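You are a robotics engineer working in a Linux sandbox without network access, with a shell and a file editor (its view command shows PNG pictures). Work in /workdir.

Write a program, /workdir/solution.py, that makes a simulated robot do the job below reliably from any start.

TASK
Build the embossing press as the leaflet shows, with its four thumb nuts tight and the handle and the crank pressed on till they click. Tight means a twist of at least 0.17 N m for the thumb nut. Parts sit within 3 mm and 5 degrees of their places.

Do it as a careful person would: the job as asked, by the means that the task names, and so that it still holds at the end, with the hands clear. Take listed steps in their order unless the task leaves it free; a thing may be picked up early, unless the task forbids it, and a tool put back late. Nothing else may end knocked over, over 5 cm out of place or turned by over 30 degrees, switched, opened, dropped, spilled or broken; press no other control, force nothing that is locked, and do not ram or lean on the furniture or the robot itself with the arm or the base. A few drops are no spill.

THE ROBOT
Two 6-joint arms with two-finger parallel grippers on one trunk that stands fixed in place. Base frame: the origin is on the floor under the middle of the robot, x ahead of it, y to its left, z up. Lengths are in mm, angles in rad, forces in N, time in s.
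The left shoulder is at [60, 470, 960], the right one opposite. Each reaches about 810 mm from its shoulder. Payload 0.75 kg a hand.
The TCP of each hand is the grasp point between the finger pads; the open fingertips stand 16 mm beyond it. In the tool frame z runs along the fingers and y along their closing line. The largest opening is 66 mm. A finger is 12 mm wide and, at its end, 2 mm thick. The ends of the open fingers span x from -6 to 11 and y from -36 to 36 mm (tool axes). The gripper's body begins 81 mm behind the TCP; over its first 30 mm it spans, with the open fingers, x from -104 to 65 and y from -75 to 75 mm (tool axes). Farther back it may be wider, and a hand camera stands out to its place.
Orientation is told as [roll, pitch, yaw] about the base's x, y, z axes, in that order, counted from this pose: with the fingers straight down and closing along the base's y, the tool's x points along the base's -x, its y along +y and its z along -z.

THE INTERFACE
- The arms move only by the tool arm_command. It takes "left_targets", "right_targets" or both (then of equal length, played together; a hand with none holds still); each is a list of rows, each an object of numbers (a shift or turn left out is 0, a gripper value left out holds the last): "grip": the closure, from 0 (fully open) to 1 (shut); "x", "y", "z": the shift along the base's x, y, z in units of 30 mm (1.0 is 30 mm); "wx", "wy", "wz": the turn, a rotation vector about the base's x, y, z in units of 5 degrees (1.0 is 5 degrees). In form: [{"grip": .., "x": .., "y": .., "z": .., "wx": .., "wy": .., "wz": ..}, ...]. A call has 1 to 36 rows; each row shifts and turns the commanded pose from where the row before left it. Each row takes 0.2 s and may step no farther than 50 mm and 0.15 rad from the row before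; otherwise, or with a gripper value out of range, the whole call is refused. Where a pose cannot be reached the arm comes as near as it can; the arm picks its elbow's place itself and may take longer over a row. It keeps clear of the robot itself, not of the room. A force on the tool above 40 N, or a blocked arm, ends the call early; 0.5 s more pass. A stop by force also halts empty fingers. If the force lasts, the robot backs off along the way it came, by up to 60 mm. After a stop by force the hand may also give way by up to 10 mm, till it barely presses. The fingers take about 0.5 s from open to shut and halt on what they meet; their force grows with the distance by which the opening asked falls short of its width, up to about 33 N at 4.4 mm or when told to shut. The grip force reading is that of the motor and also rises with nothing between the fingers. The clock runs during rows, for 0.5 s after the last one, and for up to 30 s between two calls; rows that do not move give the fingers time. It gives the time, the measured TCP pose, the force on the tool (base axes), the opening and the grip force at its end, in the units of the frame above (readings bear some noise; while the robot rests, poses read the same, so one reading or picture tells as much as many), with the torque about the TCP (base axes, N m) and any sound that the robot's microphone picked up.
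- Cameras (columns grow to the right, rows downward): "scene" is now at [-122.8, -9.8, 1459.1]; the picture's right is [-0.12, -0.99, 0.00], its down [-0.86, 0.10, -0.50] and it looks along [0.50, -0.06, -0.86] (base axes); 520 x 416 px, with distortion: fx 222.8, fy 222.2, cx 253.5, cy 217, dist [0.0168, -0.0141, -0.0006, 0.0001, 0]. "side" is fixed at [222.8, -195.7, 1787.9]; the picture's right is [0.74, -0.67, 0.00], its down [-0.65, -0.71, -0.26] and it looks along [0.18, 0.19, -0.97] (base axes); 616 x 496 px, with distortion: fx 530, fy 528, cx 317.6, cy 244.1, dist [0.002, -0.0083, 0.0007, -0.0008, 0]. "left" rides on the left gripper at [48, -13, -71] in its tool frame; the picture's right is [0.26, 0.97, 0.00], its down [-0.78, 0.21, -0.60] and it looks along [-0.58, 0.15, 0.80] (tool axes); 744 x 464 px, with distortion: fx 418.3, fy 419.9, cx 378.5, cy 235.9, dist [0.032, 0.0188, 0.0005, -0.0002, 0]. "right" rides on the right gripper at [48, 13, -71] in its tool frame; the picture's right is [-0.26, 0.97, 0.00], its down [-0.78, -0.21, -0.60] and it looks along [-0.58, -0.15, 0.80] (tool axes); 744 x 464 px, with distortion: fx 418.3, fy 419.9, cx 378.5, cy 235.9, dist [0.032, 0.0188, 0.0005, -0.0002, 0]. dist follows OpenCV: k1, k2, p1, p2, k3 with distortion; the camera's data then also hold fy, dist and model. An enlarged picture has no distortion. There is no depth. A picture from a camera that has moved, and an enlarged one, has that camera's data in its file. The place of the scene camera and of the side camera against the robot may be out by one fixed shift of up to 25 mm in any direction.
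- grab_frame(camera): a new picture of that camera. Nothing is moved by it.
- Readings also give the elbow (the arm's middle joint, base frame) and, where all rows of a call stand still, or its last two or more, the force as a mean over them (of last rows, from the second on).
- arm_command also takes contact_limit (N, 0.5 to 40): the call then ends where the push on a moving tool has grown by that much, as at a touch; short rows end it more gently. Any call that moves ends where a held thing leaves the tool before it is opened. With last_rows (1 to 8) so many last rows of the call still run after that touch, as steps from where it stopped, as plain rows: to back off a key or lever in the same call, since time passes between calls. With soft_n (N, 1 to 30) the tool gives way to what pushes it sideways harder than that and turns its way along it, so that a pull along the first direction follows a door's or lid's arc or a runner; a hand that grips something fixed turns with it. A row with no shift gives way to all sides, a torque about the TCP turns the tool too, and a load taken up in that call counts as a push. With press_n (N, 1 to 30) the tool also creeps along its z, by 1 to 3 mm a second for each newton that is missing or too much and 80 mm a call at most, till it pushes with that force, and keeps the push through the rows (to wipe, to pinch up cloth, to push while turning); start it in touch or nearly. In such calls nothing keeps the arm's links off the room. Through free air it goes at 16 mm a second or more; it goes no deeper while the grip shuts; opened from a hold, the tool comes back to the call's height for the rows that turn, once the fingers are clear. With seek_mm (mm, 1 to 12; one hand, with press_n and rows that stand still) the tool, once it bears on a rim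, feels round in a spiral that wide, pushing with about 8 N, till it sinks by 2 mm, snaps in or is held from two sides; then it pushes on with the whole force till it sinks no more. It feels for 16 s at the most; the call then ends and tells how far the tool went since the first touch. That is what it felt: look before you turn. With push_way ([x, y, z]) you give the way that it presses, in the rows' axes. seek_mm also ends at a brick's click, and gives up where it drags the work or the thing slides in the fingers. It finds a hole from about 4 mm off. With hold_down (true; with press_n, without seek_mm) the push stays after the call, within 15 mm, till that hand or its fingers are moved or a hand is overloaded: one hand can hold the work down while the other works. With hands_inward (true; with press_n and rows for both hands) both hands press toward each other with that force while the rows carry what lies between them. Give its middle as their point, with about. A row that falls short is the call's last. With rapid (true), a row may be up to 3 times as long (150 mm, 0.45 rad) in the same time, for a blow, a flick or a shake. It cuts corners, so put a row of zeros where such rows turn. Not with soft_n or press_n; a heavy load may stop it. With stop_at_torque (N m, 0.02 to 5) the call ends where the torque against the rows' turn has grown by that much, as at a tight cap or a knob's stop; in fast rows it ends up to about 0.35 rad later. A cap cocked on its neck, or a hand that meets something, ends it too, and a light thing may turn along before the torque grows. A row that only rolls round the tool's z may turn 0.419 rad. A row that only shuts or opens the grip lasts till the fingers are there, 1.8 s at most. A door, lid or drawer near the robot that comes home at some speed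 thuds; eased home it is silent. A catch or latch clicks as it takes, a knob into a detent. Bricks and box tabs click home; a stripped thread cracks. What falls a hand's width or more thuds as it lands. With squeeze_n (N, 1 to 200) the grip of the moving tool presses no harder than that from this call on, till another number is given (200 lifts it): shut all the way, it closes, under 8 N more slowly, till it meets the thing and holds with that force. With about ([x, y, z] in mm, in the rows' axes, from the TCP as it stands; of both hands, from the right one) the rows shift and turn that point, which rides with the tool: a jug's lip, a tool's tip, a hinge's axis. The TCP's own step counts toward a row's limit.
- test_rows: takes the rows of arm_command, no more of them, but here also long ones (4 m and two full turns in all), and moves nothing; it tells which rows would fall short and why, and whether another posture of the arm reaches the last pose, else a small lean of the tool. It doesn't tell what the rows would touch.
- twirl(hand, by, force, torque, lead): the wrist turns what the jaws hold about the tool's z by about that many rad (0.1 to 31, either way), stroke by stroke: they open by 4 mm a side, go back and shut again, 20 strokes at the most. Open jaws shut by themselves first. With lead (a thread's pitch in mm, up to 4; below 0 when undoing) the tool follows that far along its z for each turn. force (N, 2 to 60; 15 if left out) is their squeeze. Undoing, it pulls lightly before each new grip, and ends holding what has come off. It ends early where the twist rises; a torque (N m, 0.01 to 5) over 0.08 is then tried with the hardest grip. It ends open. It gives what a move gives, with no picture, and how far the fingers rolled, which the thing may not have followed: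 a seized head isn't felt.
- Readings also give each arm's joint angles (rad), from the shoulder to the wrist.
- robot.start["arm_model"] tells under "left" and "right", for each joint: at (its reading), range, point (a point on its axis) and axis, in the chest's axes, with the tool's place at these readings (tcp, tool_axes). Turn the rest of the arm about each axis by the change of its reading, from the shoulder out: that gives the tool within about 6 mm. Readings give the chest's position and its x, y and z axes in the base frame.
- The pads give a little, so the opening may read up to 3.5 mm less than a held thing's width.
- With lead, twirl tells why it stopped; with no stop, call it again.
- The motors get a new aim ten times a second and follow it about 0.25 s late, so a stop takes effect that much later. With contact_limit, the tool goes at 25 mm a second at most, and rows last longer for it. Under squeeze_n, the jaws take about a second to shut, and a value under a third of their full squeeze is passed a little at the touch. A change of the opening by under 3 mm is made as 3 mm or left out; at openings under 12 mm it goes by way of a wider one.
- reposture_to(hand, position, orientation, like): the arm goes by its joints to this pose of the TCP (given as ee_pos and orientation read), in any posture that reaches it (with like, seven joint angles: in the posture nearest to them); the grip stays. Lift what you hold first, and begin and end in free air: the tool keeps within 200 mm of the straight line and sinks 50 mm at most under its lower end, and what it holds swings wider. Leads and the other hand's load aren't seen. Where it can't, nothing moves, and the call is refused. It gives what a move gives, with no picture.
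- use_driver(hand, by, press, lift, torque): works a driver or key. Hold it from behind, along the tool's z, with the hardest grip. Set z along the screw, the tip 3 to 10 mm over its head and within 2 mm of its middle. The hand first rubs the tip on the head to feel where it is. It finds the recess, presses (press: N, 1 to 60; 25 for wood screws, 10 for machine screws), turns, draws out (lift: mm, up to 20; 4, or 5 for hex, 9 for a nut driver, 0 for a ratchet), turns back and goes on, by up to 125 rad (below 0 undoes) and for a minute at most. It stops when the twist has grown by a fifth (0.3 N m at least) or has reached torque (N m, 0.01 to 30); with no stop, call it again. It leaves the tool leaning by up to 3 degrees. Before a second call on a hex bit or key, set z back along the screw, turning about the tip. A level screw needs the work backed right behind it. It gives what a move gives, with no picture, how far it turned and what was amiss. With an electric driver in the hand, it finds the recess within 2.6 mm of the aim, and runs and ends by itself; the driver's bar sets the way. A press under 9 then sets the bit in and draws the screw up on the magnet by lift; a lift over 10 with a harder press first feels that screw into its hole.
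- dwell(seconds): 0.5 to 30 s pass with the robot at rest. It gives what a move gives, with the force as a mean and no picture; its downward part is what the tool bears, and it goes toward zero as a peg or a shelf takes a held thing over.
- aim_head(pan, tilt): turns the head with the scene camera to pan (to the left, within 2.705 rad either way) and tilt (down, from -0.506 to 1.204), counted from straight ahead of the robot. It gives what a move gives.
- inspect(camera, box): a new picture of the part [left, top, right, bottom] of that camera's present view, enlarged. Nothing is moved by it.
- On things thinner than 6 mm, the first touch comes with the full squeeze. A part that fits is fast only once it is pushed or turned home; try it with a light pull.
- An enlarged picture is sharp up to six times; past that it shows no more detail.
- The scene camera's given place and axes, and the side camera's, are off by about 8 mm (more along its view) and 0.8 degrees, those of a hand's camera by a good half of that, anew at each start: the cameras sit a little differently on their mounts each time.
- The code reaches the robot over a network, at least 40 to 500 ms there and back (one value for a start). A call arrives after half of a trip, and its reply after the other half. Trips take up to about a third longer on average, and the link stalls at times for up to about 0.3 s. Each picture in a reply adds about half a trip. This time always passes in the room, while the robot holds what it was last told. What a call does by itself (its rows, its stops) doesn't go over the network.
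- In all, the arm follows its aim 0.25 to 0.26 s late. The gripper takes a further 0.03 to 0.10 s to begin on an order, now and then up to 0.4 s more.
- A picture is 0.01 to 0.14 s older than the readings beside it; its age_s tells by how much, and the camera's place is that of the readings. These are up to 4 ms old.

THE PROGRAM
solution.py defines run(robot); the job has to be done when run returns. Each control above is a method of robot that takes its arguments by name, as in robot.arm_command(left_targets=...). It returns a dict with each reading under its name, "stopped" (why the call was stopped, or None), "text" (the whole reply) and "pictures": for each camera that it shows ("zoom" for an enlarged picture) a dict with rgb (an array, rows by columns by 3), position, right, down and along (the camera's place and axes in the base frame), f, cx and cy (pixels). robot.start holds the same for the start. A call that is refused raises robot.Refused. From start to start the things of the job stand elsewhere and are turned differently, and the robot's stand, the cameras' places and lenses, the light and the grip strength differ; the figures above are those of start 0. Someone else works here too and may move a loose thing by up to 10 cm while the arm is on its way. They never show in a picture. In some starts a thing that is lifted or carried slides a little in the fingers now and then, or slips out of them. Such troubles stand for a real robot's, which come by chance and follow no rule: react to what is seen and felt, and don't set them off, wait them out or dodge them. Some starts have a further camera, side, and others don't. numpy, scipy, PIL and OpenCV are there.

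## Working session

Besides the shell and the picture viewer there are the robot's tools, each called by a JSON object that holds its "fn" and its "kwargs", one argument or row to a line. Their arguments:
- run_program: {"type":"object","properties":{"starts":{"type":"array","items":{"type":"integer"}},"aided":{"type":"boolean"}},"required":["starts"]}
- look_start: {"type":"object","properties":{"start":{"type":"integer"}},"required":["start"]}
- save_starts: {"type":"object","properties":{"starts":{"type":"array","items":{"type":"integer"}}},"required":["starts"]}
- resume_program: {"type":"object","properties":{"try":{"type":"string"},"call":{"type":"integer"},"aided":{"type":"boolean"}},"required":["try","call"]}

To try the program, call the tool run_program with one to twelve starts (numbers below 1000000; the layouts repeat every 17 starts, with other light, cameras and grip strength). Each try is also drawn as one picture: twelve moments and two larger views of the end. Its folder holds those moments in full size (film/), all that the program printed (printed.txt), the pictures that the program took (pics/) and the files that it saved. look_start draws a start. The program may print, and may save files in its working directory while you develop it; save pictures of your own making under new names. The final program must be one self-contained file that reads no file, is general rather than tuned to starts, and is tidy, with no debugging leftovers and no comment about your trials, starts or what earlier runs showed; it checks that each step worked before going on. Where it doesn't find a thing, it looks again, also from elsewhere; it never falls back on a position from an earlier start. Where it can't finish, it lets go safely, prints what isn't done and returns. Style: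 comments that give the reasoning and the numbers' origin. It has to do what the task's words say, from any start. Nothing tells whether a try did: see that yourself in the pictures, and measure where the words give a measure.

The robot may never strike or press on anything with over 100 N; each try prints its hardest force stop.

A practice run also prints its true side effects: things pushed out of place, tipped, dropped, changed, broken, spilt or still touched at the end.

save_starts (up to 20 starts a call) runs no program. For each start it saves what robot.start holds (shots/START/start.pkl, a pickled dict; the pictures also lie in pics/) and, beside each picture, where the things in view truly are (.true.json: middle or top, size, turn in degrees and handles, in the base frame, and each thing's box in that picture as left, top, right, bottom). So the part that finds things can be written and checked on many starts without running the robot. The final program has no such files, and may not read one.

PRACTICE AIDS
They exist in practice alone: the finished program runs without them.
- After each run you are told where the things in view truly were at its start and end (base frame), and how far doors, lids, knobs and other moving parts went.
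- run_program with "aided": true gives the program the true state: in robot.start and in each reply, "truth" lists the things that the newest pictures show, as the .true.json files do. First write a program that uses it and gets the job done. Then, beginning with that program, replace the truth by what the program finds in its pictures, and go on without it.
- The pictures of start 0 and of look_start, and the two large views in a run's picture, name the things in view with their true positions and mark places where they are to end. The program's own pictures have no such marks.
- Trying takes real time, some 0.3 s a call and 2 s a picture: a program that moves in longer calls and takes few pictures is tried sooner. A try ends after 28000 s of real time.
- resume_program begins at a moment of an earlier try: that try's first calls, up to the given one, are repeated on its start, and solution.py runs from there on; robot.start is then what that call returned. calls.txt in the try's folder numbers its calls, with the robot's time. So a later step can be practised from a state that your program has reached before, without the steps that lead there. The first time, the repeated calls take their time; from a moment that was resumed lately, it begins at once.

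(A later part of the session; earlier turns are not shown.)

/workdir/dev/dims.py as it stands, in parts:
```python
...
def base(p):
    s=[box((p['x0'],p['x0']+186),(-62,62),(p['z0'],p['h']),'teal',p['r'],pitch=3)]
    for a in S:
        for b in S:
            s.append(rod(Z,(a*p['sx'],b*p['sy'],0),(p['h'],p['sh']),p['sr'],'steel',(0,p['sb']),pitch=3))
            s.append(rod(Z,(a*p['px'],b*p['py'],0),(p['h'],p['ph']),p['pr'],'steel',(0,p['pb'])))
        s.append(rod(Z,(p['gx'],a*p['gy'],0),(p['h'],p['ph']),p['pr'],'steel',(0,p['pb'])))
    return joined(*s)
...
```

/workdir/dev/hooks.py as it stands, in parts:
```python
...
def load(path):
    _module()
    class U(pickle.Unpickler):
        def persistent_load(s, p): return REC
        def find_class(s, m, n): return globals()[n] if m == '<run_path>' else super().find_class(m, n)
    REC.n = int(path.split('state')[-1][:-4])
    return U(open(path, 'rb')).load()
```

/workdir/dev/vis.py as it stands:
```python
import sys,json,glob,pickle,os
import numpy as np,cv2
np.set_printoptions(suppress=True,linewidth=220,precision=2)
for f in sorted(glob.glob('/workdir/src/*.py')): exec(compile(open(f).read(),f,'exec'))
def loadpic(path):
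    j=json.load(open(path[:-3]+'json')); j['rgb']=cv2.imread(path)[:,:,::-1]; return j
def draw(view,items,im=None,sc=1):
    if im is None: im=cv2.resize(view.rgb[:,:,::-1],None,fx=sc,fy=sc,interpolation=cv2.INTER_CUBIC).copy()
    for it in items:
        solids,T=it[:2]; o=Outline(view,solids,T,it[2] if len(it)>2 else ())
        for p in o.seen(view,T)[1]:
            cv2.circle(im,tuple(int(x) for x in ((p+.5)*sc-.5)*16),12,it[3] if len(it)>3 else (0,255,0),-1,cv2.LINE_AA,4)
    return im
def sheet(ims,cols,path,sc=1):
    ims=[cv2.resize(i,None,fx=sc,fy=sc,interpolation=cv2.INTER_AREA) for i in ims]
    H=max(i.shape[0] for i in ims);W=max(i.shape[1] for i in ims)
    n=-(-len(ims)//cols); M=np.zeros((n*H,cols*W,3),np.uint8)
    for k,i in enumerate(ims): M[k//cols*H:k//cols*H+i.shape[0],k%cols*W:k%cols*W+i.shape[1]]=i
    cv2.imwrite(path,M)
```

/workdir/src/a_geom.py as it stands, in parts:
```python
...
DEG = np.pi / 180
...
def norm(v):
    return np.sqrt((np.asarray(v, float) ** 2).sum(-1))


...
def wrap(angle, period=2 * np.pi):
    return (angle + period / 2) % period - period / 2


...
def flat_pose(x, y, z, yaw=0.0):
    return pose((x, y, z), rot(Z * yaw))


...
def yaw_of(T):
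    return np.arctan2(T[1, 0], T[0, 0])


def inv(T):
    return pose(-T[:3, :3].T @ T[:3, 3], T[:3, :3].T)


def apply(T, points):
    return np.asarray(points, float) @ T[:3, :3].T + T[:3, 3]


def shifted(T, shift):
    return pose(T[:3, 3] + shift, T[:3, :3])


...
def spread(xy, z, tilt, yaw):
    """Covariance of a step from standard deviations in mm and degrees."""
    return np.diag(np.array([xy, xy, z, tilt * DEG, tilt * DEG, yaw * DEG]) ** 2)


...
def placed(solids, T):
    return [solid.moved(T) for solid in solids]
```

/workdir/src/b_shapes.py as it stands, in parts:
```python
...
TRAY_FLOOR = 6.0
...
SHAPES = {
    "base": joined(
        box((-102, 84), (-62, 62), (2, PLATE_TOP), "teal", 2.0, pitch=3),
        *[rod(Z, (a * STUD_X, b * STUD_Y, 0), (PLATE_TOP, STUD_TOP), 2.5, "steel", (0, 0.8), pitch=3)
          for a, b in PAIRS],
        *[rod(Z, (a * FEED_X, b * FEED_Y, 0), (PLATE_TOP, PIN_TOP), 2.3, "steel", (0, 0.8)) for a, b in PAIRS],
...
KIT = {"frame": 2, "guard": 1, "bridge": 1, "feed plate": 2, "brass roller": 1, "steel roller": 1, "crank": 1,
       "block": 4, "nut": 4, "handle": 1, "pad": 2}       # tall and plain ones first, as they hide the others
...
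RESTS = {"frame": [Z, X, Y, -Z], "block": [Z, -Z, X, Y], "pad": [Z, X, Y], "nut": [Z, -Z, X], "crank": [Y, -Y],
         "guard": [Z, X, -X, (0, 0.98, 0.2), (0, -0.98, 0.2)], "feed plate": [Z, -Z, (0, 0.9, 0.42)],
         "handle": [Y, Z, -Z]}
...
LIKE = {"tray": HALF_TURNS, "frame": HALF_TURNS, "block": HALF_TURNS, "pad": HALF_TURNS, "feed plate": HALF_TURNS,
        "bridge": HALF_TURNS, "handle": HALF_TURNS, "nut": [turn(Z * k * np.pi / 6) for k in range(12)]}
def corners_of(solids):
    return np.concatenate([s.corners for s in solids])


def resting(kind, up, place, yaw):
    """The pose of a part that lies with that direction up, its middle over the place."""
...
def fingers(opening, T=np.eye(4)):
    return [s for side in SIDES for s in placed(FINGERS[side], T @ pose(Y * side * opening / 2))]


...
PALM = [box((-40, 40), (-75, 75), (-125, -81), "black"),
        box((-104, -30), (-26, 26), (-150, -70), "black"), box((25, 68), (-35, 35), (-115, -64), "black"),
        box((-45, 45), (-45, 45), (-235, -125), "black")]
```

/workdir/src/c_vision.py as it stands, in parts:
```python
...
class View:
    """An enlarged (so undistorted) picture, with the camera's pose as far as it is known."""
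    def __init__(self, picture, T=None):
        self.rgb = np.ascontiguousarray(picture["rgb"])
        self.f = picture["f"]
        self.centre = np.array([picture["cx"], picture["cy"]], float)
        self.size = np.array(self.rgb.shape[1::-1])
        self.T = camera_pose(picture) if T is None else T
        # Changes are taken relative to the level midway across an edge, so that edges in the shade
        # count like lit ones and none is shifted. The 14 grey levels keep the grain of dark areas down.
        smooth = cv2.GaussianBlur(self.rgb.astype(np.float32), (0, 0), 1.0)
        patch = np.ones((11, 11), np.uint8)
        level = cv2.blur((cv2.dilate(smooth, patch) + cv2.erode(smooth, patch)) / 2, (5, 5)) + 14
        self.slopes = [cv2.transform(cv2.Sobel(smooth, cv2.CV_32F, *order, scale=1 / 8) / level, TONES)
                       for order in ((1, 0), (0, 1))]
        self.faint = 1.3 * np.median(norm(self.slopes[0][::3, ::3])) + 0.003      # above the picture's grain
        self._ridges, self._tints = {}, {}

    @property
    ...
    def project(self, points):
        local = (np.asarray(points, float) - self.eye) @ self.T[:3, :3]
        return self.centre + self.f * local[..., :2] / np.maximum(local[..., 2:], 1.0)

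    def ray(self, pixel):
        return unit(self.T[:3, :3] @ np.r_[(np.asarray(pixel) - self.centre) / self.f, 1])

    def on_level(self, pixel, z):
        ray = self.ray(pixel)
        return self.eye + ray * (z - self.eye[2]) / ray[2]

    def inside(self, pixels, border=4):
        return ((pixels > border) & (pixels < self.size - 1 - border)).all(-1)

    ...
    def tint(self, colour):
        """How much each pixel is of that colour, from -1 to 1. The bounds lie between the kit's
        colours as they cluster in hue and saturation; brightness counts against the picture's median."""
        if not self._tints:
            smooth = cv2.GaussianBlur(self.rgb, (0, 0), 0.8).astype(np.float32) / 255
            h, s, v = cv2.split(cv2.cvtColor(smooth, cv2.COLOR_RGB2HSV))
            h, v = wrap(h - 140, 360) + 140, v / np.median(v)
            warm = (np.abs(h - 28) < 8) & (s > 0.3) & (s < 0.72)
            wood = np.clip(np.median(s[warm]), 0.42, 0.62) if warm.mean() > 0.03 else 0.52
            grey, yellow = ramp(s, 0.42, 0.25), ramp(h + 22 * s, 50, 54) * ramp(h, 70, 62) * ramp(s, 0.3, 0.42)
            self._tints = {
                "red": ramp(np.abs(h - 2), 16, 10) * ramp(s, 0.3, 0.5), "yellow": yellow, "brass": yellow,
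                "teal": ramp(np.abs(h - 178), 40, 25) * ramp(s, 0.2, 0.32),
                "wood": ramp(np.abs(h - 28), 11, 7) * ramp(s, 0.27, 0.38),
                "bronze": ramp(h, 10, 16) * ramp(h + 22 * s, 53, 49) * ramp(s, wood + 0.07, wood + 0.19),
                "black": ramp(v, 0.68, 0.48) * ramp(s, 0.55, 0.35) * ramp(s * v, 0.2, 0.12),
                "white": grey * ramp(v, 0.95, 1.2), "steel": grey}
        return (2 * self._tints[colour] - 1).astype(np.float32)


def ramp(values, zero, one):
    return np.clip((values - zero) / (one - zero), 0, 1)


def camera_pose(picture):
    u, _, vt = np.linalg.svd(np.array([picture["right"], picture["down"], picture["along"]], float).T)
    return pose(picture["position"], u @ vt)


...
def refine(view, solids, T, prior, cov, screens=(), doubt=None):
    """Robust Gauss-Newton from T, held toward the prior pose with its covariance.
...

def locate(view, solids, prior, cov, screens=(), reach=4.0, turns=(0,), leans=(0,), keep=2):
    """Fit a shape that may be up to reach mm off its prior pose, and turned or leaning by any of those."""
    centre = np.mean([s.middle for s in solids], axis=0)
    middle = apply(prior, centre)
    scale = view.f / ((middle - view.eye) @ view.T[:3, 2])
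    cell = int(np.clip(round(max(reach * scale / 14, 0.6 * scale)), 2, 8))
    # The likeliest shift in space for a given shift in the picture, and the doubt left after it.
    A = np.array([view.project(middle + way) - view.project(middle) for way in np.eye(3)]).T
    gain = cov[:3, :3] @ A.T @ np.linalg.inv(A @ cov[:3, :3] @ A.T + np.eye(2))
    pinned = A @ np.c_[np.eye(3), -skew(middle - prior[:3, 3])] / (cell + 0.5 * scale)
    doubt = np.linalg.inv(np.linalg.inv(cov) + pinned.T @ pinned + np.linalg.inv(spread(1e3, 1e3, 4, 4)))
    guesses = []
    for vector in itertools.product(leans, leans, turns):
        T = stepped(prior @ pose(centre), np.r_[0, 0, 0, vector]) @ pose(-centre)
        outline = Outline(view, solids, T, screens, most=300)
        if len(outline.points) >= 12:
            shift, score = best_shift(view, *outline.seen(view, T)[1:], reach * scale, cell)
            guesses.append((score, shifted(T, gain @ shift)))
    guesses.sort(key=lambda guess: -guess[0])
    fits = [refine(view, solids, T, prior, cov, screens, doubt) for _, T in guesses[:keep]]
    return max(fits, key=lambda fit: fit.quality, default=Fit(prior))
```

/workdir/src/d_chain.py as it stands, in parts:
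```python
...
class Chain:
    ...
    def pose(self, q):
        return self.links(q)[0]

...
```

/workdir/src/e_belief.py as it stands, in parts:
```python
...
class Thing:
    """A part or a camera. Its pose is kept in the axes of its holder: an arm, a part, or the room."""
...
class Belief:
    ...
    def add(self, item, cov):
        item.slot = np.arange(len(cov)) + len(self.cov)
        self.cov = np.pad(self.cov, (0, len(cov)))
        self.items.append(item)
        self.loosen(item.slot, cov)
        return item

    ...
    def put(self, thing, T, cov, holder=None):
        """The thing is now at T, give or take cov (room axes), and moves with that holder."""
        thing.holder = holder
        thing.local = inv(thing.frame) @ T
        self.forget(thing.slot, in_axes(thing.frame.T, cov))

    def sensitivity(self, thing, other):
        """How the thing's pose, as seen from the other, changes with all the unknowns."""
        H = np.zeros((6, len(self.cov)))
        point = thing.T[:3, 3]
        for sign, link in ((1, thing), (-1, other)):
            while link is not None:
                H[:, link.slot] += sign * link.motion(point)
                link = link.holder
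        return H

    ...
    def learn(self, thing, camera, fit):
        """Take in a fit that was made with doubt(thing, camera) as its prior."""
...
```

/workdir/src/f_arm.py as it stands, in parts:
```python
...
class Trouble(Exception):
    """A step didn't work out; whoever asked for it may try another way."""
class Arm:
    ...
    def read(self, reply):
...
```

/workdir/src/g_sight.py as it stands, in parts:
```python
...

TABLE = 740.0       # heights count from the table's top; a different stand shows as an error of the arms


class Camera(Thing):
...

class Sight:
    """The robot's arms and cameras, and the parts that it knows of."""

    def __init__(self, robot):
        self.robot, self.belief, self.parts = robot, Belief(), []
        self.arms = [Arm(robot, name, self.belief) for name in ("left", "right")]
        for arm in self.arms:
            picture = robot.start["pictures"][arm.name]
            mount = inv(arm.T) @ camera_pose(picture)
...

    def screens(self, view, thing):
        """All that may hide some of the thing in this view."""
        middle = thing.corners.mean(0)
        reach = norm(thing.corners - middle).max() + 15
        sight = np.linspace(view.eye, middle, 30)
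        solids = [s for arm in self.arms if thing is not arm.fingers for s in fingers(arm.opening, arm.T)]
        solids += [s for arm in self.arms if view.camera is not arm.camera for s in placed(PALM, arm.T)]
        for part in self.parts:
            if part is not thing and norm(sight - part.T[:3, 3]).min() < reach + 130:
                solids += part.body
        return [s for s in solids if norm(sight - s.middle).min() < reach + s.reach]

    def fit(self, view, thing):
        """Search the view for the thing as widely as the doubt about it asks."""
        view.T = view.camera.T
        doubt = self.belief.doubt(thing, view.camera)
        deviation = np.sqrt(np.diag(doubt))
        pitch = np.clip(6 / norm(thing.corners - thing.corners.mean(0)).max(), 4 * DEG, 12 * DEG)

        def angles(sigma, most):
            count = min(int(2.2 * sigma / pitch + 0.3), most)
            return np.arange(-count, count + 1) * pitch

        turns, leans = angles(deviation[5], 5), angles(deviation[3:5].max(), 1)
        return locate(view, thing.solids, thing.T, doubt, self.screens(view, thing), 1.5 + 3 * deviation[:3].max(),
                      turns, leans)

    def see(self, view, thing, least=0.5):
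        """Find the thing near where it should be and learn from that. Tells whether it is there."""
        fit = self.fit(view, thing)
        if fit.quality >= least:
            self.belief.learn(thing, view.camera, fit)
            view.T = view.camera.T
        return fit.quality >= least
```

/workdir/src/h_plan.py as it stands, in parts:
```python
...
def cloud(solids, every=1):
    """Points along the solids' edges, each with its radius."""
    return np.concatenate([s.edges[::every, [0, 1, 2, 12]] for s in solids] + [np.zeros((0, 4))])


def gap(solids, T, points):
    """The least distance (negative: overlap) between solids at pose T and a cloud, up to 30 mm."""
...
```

View /workdir/v/m.png

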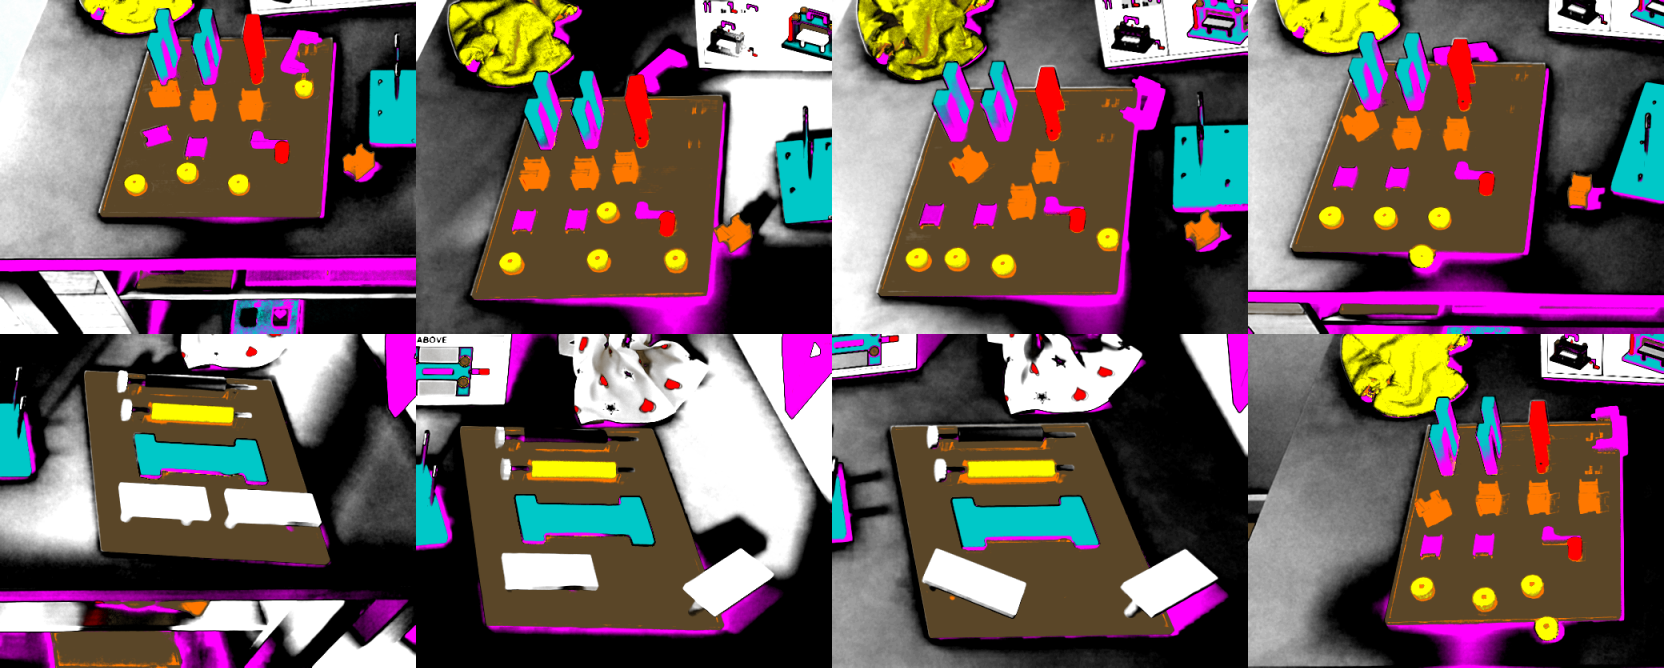

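```bash
cd /workdir && python - <<'E'
s=open('src/c_vision.py').read()
s=s.replace('''"teal": ramp(np.abs(h - 178), 40, 25) * ramp(s, 0.2, 0.32),''','''"teal": ramp(np.abs(h - 178), 40, 25) * ramp(s, 0.2, 0.32) + shaded_teal,''')
s=s.replace('''            self._tints = {
''','''            shaded_teal = ramp(np.abs(h - 125), 85, 65) * ramp(s, 0.1, 0.2) * ramp(v, 0.7, 0.55)    # lit by the wood
            self._tints = {
''')
s=s.replace("ramp(v, 0.68, 0.48)","ramp(v, 0.68, 0.38)")
s=s.replace("(2 * self._tints[colour] - 1).astype","np.minimum(2 * self._tints[colour] - 1, 1).astype")
s+='''

def stencil(view, solids, T, corner, shape):
    """A window of the picture in which each pixel tells which solid shows there, counted from 1."""
    labels = np.zeros(shape, np.uint8)
    eye = apply(inv(T), view.eye)
    for index in np.argsort([-norm(s.middle - eye) - s.reach for s in solids]):
        outline = cv2.convexHull((8 * (view.project(apply(T, solids[index].corners)) - corner)).astype(np.int32))
        cv2.fillConvexPoly(labels, outline, int(index) + 1, shift=3)
    return labels


class Colours:
    """A view's colours; pixels that known things cover speak neither for nor against a shape."""

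    BORDER = 250

    def __init__(self, view, screens):
        self.view, self.maps = view, {}
        self.free = np.ones(view.size[::-1], bool)
        for first in range(0, len(screens), 200):
            self.free &= stencil(view, screens[first:first + 200], np.eye(4), 0, self.free.shape) == 0

    def match(self, solids, T, reach=0):
        """Slide a shape level by up to reach pixels till its colours fill it and end at its outline.
        Gives the score (1 is perfect, an even surface gets a third at best) and the pose."""
        view = self.view
        pixels = view.project(apply(T, corners_of(solids)))
        low, high = pixels.min(0).astype(int) - 6, pixels.max(0).astype(int) + 7
        if (low - reach < -self.BORDER).any() or (high + reach > view.size + self.BORDER).any():
            return -1.0, T
        labels = stencil(view, solids, T, low, (high - low)[::-1])
        rim = cv2.dilate(labels, np.ones((9, 9), np.uint8)) * (labels == 0)
        (left, top), (right, bottom) = low - reach + self.BORDER, high + reach + self.BORDER
        score = 0
        for colour in {s.colour for s in solids}:
            if colour not in self.maps:
                self.maps[colour] = np.pad(view.tint(colour) * self.free, self.BORDER)
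            has = np.array([0] + [s.colour == colour for s in solids], np.float32)
            kernel = has[labels] / (1.5 * np.count_nonzero(labels)) - has[rim] / (3 * np.count_nonzero(rim))
            score = score + cv2.matchTemplate(self.maps[colour][top:bottom, left:right], kernel.astype(np.float32),
                                              cv2.TM_CCORR)
        _, best, _, at = cv2.minMaxLoc(score)
        middle = apply(T, corners_of(solids).mean(0))
        return best, shifted(T, view.on_level(view.project(middle) + at - reach, middle[2]) - middle)

    def patches(self, colour, size, allowed, most):
        """Pixels at which a patch of the colour, about size pixels across, stands out."""
        share = (self.view.tint(colour) + 1) / 2 * self.free
        inner, outer = int(0.7 * size) | 1, int(2.2 * size) | 1
        standing = (cv2.blur(share, (inner, inner)) - 0.8 * cv2.blur(share, (outer, outer))) * allowed
        for _ in range(most):
            _, best, _, at = cv2.minMaxLoc(standing)
            if best < 0.2:
                break
            yield np.array(at)
            cv2.circle(standing, at, int(0.8 * size), 0, -1)
'''
open('src/c_vision.py','w').write(s)
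E
git init -q 2>/dev/null; mv src/h_plan.py src/i_plan.py
cat > src/h_survey.py <<'E'


# ----------------------------------------------------------------------------------------------
# Finding things whose place isn't known: colour patches suggest places, the outline in colour
# picks the likely turns, and the edges decide.
# ----------------------------------------------------------------------------------------------

# The colour by which a kind is spotted, and about how wide (mm) that patch is.
MARKS = {"base": ("teal", 130), "tray": ("wood", 250), "frame": ("teal", 40), "guard": ("red", 35),
         "bridge": ("teal", 65), "feed plate": ("white", 50), "brass roller": ("brass", 35),
         "steel roller": ("white", 16), "crank": ("red", 18), "block": ("bronze", 32), "nut": ("yellow", 23),
         "handle": ("black", 24), "pad": ("black", 24)}
WORKPLACE = np.array([(x, y, TABLE) for x in (220, 830) for y in (-640, 600)])     # as far as the arms reach


class Survey(Sight):
    def __init__(self, robot):
        super().__init__(robot)
        self.head = self.base = self.table = None
        self.trays = []

    def on_table(self, points, margin=0.0):
        inside = ((points[..., :2] > WORKPLACE[0, :2]) & (points[..., :2] < WORKPLACE[-1, :2])).all(-1)
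        return inside if self.table is None else inside & (apply(inv(self.table.T), points)[..., 0] > margin)

    def ground(self, points):
        """The height of what lies under these points, and whether that is one plain surface."""
        for tray_ in self.trays:
            local = apply(inv(tray_.T), points)
            beyond = (np.abs(local[:, :2]) - (155, 130)).max(1)
            if beyond.min() < 5:    # only the near part of the small parts' tray is without holders
                plain = beyond.max() < -8 and local[:, 0].max() < 52 and tray_.kind != "tray"
                return TABLE + TRAY_FLOOR * (beyond < 0).mean(), plain
        return TABLE, True

    def leeway(self, solids, T, across):
        """The doubt about a shape that lies at about T. On a rim or holder it may be 4 mm higher at one end."""
        corners = apply(T, corners_of(solids))
        size = norm(corners - corners.mean(0)).max()
        if self.ground(corners)[1]:
            return spread(across, 0.3, 0.3, 6)
        return spread(across, 4, 4 / size / DEG, 6)

    def search(self, view, kind, count, rests=1, thing=None):
        """Poses at which the view shows a thing of this kind that isn't known yet, with scores up to 2."""
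        view.T = view.camera.T
        solids, (colour, width) = SHAPES[kind], MARKS[kind]
        screens = self.in_front(view, thing)
        colours = Colours(view, screens)
        floor = view.on_level(np.mgrid[:view.size[0], :view.size[1]].T, TABLE + 10)
        scale = view.f / norm(floor[view.size[1] // 2, view.size[0] // 2] - view.eye)
        mark = corners_of([s for s in solids if s.colour == colour])
        reach = int(0.8 * scale * norm(mark - mark.mean(0)).max())
        found = []
        for pixel in colours.patches(colour, width * scale, self.on_table(floor, -10), count + 4):
            guesses = []
            for up in RESTS.get(kind, [Z])[:rests]:
                period = 360 / len(LIKE.get(kind, [0])) if abs(up[2]) == 1 else 360
                for yaw in np.arange(0, period, 30 if period < 90 else 10) * DEG:
                    T = resting(kind, up, Z * self.ground(floor[None, pixel[1], pixel[0]])[0], yaw)
                    spot = apply(T, mark.mean(0))
                    guesses.append(colours.match(solids, shifted(T, view.on_level(pixel, spot[2]) - spot), reach))
            guesses.sort(key=lambda guess: -guess[0])
            tried = [self.weigh(view, colours, solids, T, screens) for score, T in guesses[:4 + 2 * rests]
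                     if score > max(0.4, guesses[0][0] - 0.12)]
            found += sorted(tried, key=lambda guess: -guess[0])[:1]
        return found

    def weigh(self, view, colours, solids, T, screens):
        """Fit a guess to the edges, and score it by edges and colours."""
        doubt = self.leeway(solids, T, 5) + self.belief.doubt(Thing(None, T), view.camera)
        leans = (-0.25, 0, 0.25) if doubt[3, 3] > 0.15 ** 2 else (0,)
        fit = locate(view, solids, T, doubt, near_sight(view, screens, apply(T, corners_of(solids))), 5, leans=leans, keep=1)
        return fit.quality + colours.match(solids, fit.T)[0], fit.T, T

    def best_found(self, views, kind, count, rests=1, thing=None):
        """Of what the views show, the best few that don't overlap: each with its view, fit and guess."""
        found = [(score, view, T, guess) for view in views for score, T, guess in self.search(view, kind, count, rests, thing)]
        chosen = []
        for score, view, T, guess in sorted(found, key=lambda f: -f[0]):
            if score > 1.05 and all(gap(SHAPES[kind], T, cloud(placed(SHAPES[kind], c[1]), 3)) > 3
                                    or norm(T[:3, 3] - c[1][:3, 3]) > 0.8 * MARKS[kind][1] for c in chosen):
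                chosen.append((view, T, guess))
        return chosen[:count]

    def adopt(self, thing, view, T, guess):
        """Take a found pose for the thing, and learn from the view about both the thing and the camera."""
        doubt = self.leeway(thing.solids, guess, 30)
        self.belief.put(thing, guess, doubt)
        doubt = self.belief.doubt(thing, view.camera)
        fit = refine(view, thing.solids, T, guess, doubt, self.screens(view, thing), spread(1, 1, 1, 1))
        fit.T = view.camera.T @ inv(view.T) @ fit.T
        self.belief.learn(thing, view.camera, fit)
        return thing

    def new_part(self, kind, T=np.eye(4), cov=np.eye(6)):
        self.parts.append(self.belief.add(Thing(kind, T), cov))
        return self.parts[-1]

    def of_kind(self, kind):
        return [part for part in self.parts if part.kind == kind]

    def take_stock(self, views, wanted, rests=1):
        """Find the wanted things that aren't known yet."""
        for kind, count in wanted.items():
            missing = count - len(self.of_kind(kind))
            if missing > 0:
                for found in self.best_found(views, kind, missing, max(rests, 2 * (kind == "handle"))):
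                    self.adopt(self.new_part(kind), *found)
E
python - <<'E'
s=open('/workdir/src/g_sight.py').read()
a=s.index('    def screens(self'); b=s.index('    def fit(self')
s=s[:a]+'''    def in_front(self, view, thing):
        """All that is known and could hide the thing from this view's camera."""
        solids = [s for arm in self.arms if thing is not arm.fingers for s in fingers(arm.opening, arm.T)]
        solids += [s for arm in self.arms if view.camera is not arm.camera for s in placed(PALM, arm.T)]
        solids += [s for part in self.parts if part is not thing and part.kind not in GROUND for s in part.body]
        return [s for s in solids if (s.middle - view.eye) @ view.T[:3, 2] > 15]

    def screens(self, view, thing):
        return near_sight(view, self.in_front(view, thing), thing.corners)

'''+s[b:]
s=s.replace('''class Sight:''','''def near_sight(view, solids, corners):
    """Those solids that come near the line of sight to a shape with these corners."""
    middle = corners.mean(0)
    reach = norm(corners - middle).max() + 15
    sight = np.linspace(view.eye, middle, 40)
    return [s for s in solids if norm(sight - s.middle).min() < reach + s.reach]


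class Sight:''')
s=s.replace('''error of the arms
''','''error of the arms
GROUND = ("table", "tray", "small parts' tray")
''',1)
open('/workdir/src/g_sight.py','w').write(s)
s=open('/workdir/src/c_vision.py').read()
a=s.index('    def ray(self'); b=s.index('    def inside(self')
s=s[:a]+'''    def on_level(self, pixels, z):
        rays = (np.asarray(pixels) - self.centre) / self.f @ self.T[:3, :2].T + self.T[:3, 2]
        return self.eye + rays * (z - self.eye[2]) / np.minimum(rays[..., 2:], -1e-3)

'''+s[b:]
open('/workdir/src/c_vision.py','w').write(s)
s=open('/workdir/src/e_belief.py').read()
s=s.replace("            while link is not None:","            while link is not None and link.slot is not None:")
open('/workdir/src/e_belief.py','w').write(s)
E
cat > dev/tsurvey.py <<'E'
# offline test of the survey on stored pictures: tsurvey.py n...
exec(open('/workdir/dev/vis.py').read())
import time
NAMES = {'press base': ('base', (-9, 0, 55)), 'side frame': ('frame', (0, 0, 36.5)), 'bronze bearing block': ('block', (0, 0, 14)), 'pressure pad': ('pad', (0, 0, 5)),
         'plain steel roller': ('steel roller', (5.5, 0, 0)), 'ribbed brass roller': ('brass roller', (-4, 0, 0)), 'feed plate': ('feed plate', (0, 0, 20.5)),
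         'gear guard': ('guard', (0, 0, 38)), 'top bridge': ('bridge', (0, 0, 4)), 'thumb nut': ('nut', (0, 0, 7))}
_s=Survey.search; SC={}
def s2(self,view,kind,*a):
    r=_s(self,view,kind,*a); SC.setdefault(kind,[]).extend((x[0],x[1][:2,3]) for x in r); return r
Survey.search=s2
ims=[]
for n in map(int,sys.argv[1:]):
    P=pickle.load(open(glob.glob('/workdir/runs/00[78]_start%d'%n)[0]+'/survey.pkl','rb')); t0=time.time(); SC.clear()
    S=Survey.__new__(Survey); S.belief=Belief(); S.parts=[]; S.arms=[]; S.trays=[]; S.table=None
    S.head=S.belief.add(Camera(None,'scene',P[0],camera_pose(P[0])),spread(14,16,.6,.6)); V=[View(p) for p in P]
    for v in V: v.camera=S.head
    S.take_stock(V[2:3],{'base':1}); S.base=S.parts[0]; S.furniture(V[0])
    for v in V[1:]:
        for t in S.trays+[S.table]: S.see(v,t)
    S.take_stock([V[1],V[3]],KIT)
    out=[]
    for k,c in KIT.items():
        u=[]
        for sc,p in sorted(SC[k],key=lambda x:-x[0]):
            if all(norm(p-q)>20 for _,q in u): u.append((sc,p))
        u=[x[0] for x in u]+[0]*5; out.append('%s %.2f/%.2f%s'%(k[:3],u[c-1],u[c],'' if len(S.of_kind(k))==c else ' MISSING'))
    print(n,'%.0fs'%(time.time()-t0),' '.join(out))
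    tr={}
    for f in glob.glob('/workdir/shots/%d/pics/*.true.json'%n):
        j=json.load(open(f)); j=j if isinstance(j,list) else j.get('things',j)
        for t in j:
            if t['name'] in NAMES: tr[(t['name'],round(t['centre'][0]),round(t['centre'][1]))]=t
    E=[]
    for t in tr.values():
        k,c=NAMES[t['name']]; c0=np.array(t['centre'])
        if k=='base': off=apply(S.base.T,c)-c0
        p=min(S.of_kind(k) or [S.base],key=lambda p:norm(apply(p.T,c)-c0-off))
        E.append((k,apply(p.T,c)-c0-off,wrap(yaw_of(p.T)/DEG-t['yaw']+90*('roller' in k),360/len(LIKE.get(k,[0])))*(k!='nut'),np.arccos(min(1,p.T[2,2]))/DEG-t['tilt']*('roller' not in k)))
    for k,d,y,tl in E:
        if norm(d)>7 or abs(y)>4 or abs(tl)>5: print('     ',k,d,'%.0f %.0f'%(y,tl))
    for v in (V[0],V[1],V[3]): v.T=S.head.T; ims.append(draw(v,[(p.solids,p.T,S.screens(v,p)) for p in S.parts]))
sheet(ims[:9],3,'/workdir/v/m.png')
E
cat >> src/h_survey.py <<'E'

    def furniture(self, view):
        """Find the two trays, and from them the table's near edge and the leaflet behind them."""
        self.take_stock([view], {"tray": 2})
        self.trays = sorted(self.of_kind("tray"), key=lambda t: -t.T[1, 3])
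        if len(self.trays) < 2:
            raise Trouble("the trays aren't both in sight")
        for tray_ in self.trays:
            tray_.local = flat_pose(*tray_.T[:3, 3], wrap(yaw_of(tray_.T), np.pi))
        self.trays[0].kind = "small parts' tray"
        self.trays[0].solids = SHAPES[self.trays[0].kind]
        between = pose(np.mean([t.T[:3, 3] for t in self.trays], axis=0))
        self.table = self.new_part("table", shifted(between, -X * 205), spread(12, 0.01, 0.01, 1))
        self.see(view, self.table)
        self.see(view, self.new_part("leaflet", shifted(between, X * 220), spread(25, 0.1, 0.1, 4)), 0.35)
E
python dev/tsurvey.py 1 3 17
```

```text
1 9s fra 1.59/0.00 gua 1.69/0.00 bri 1.73/0.00 fee 1.81/0.90 bra 1.33/0.00 ste 1.20/0.86 cra 1.43/0.00 blo 1.45/0.00 nut 1.57/1.03 han 1.44/0.00 pad 1.34/0.00
      frame [10.5   2.2  -4.83] -1 1
      frame [11.41  2.37 -6.57] -1 1
      brass roller [ 1.27 -0.95 -8.25] -1 0
      feed plate [-2.29  1.58 -6.42] -0 1
      guard [ 8.07  1.29 -4.27] -1 1
      bridge [ 0.53 -0.8  -8.94] -1 0
3 9s fra 1.58/0.00 gua 1.75/0.00 bri 1.70/0.00 fee 1.78/0.99 bra 1.34/0.00 ste 1.16/0.85 cra 1.42/0.00 blo 1.51/0.00 nut 1.48/1.05 han 1.44/0.00 pad 1.25/0.00
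      frame [ 8.45  3.56 -7.16] -0 0
      frame [ 8.3   2.95 -7.06] 0 0
      brass roller [ 3.82 -2.69 -5.6 ] -1 1Traceback (most recent call last):
  File "/workdir/dev/tsurvey.py", line 17, in <module>
    S.take_stock(V[2:3],{'base':1}); S.base=S.parts[0]; S.furniture(V[0])
                                                        ~~~~~~~~~~~^^^^^^
  File "/workdir/src/h_survey.py", line 116, in furniture
    raise Trouble("the trays aren't both in sight")
Trouble: the trays aren't both in sight
```

View /workdir/v/m.png

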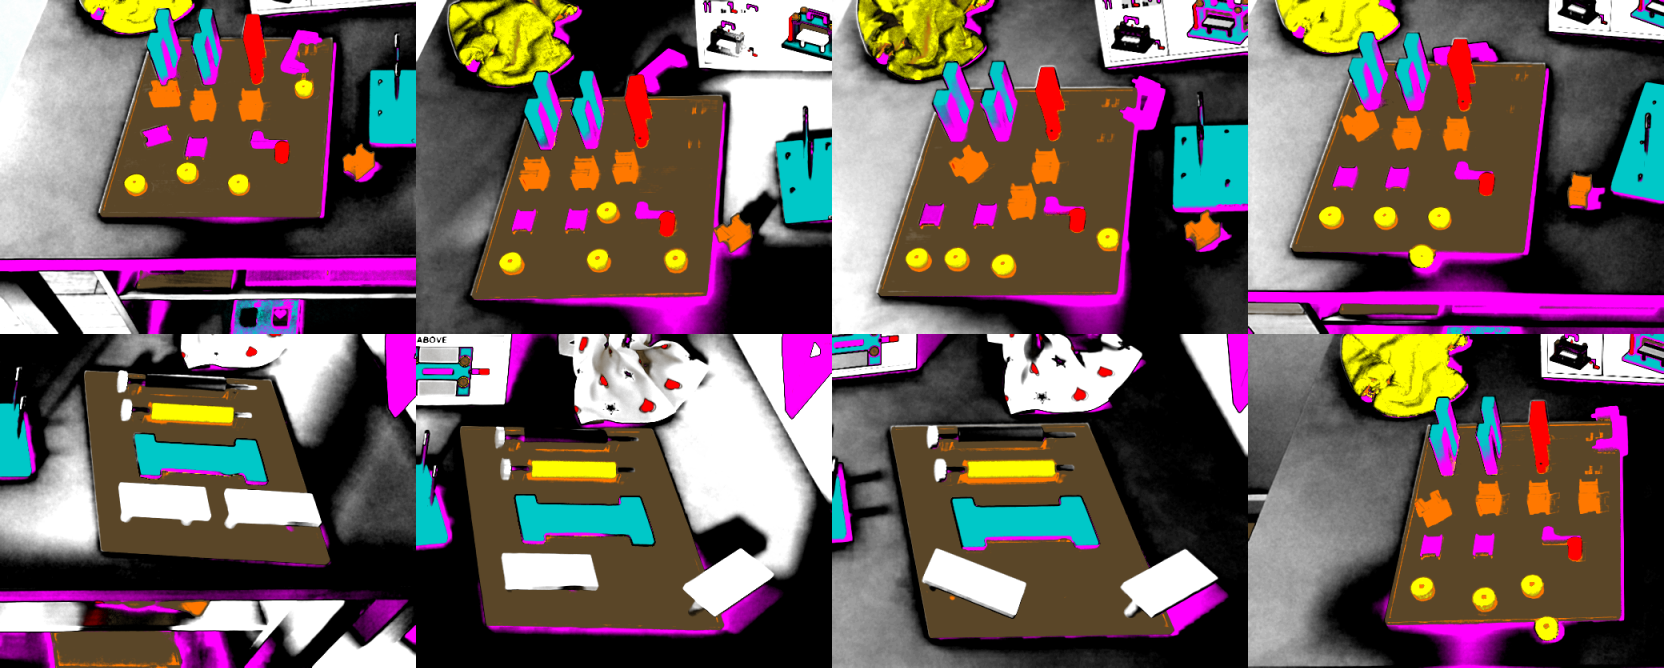

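```bash
cd /workdir && python - <<'E'
s=open('src/c_vision.py').read()
s=s.replace('''                "wood": ramp(np.abs(h - 28), 11, 7) * ramp(s, 0.27, 0.38),
''','''                "wood": cv2.morphologyEx(ramp(np.abs(h - 28), 11, 7) * ramp(s, 0.27, 0.38), cv2.MORPH_CLOSE,
                                         np.ones((45, 45))),       # closed over the parts that lie on it
''')
s=s.replace('''def locate(view, solids, prior, cov, screens=(), reach=4.0, turns=(0,), leans=(0,), keep=2):
    """Fit a shape that may be up to reach mm off its prior pose, and turned or leaning by any of those."""
    centre = np.mean([s.middle for s in solids], axis=0)
''','''def locate(view, solids, prior, cov, screens=(), reach=None, keep=2):
    """Fit a shape, searching round its prior pose as widely as the doubt about it asks."""
    corners = corners_of(solids)
    centre = (corners.min(0) + corners.max(0)) / 2
    deviation = np.sqrt(np.diag(cov))
    reach = reach or 1.5 + 3 * deviation[:3].max()
    pitch = np.clip(6 / norm(corners - centre).max(), 3 * DEG, 13 * DEG)
    counts = np.minimum(2.2 * deviation[3:] / pitch + 0.3, (2, 2, 5)).astype(int)
''')
s=s.replace("itertools.product(leans, leans, turns)","itertools.product(*[np.arange(-count, count + 1) * pitch for count in counts])")
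open('src/c_vision.py','w').write(s)
s=open('src/g_sight.py').read()
a=s.index('        """Search the view for the thing as widely'); b=s.index('    def see(self')
s=s[:a]+'''        view.T = view.camera.T
        return locate(view, thing.solids, thing.T, self.belief.doubt(thing, view.camera), self.screens(view, thing))

'''+s[b:]
open('src/g_sight.py','w').write(s)
s=open('src/h_survey.py').read()
a=s.index('    def ground(self'); b=s.index('    def search(self')
s=s[:a]+'''    def ground(self, points):
        """The height of what lies under these points, and whether that is one plain surface."""
        for tray_ in self.trays:
            local = apply(inv(tray_.T), points)[:, :2]
            beyond = (np.abs(local) - (155, 130)).max(1)
            if beyond.min() < 3:
                plain = beyond.max() < -6 and all(norm(local - s.middle[:2]).min() > 15 for s in tray_.solids[5:])
                return TABLE + TRAY_FLOOR * (beyond < 0).mean(), plain
        return TABLE, True

    def leeway(self, solids, T, across, yaw):
        """The doubt about a shape that lies at about T. On a rim or holder it may be 4 mm higher at one end."""
        corners = apply(T, corners_of(solids))
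        if solids[0].colour == "wood" or self.ground(corners)[1]:
            return spread(across, 0.3, 0.2, yaw)
        return spread(across, 3, 4 / norm(corners - corners.mean(0)).max() / DEG, yaw)

'''+s[b:]
s=s.replace('''            guesses = []
''','''            guesses = []
            level = self.ground(floor[None, pixel[1], pixel[0]])[0]
            level += RAISED.get(kind, 0) * (level > TABLE)
''',1)
s=s.replace("Z * self.ground(floor[None, pixel[1], pixel[0]])[0], yaw)","Z * level, yaw)")
s=s.replace("WORKPLACE = ",'RAISED = {"bridge": 9, "steel roller": 1, "brass roller": 1}      # by their holders on the tray\nWORKPLACE = ',1)
a=s.index('        doubt = self.leeway(solids, T, 5)'); b=s.index('        return fit.quality + colours')
s=s[:a]+'''        doubt = self.leeway(solids, T, 5, 3.5) + self.belief.doubt(Thing(None, T), view.camera)
        fit = locate(view, solids, T, doubt, near_sight(view, screens, apply(T, corners_of(solids))), 6, keep=1)
'''+s[b:]
s=s.replace("self.leeway(thing.solids, guess, 30)","self.leeway(thing.solids, guess, 60, 20)")
s=s.replace('''    def furniture(self, view):''','''    def furniture(self, tiles, wide):''').replace('self.take_stock([view], {"tray": 2})','self.take_stock(tiles, {"tray": 2})')
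s=s.replace('''        self.see(view, self.table)
        self.see(view, self.new''','''        self.see(tiles[1], self.table)
        self.see(wide, self.new''')
open('src/h_survey.py','w').write(s)
s=open('dev/tsurvey.py').read()
s=s.replace('''S.furniture(V[0])
    for v in V[1:]:
        for t in S.trays+[S.table]: S.see(v,t)
''','''S.furniture(V[1:],V[0])
''').replace("for k,c in KIT.items():","for k,c in dict(KIT,base=1,tray=2).items():")
open('dev/tsurvey.py','w').write(s)
E
python dev/tsurvey.py 1 3 17
```

```text
1 13s fra 1.54/0.00 gua 1.69/0.00 bri 1.70/0.00 fee 1.80/1.01 bra 1.31/0.00 ste 1.21/0.82 cra 1.42/0.00 blo 1.45/0.00 nut 1.57/1.02 han 1.45/0.00 pad 1.32/0.00 bas 1.49/0.00 tra 1.65/0.00 MISSING
3 13s fra 1.56/0.00 gua 1.73/0.00 bri 1.66/0.00 fee 1.74/0.97 bra 1.27/0.00 ste 1.13/0.86 cra 1.42/0.00 blo 1.51/0.00 nut 1.48/1.06 han 1.45/0.00 pad 1.26/0.00 bas 1.50/0.00 tra 1.48/0.69 MISSING
17 14s fra 1.59/0.00 gua 1.69/0.00 bri 1.71/0.00 fee 1.75/1.04 bra 1.41/0.00 ste 1.26/0.96 cra 1.47/0.00 blo 1.26/0.00 nut 1.61/1.13 han 1.18/0.00 pad 1.23/0.00 bas 1.53/0.00 tra 1.48/0.00 MISSING
```

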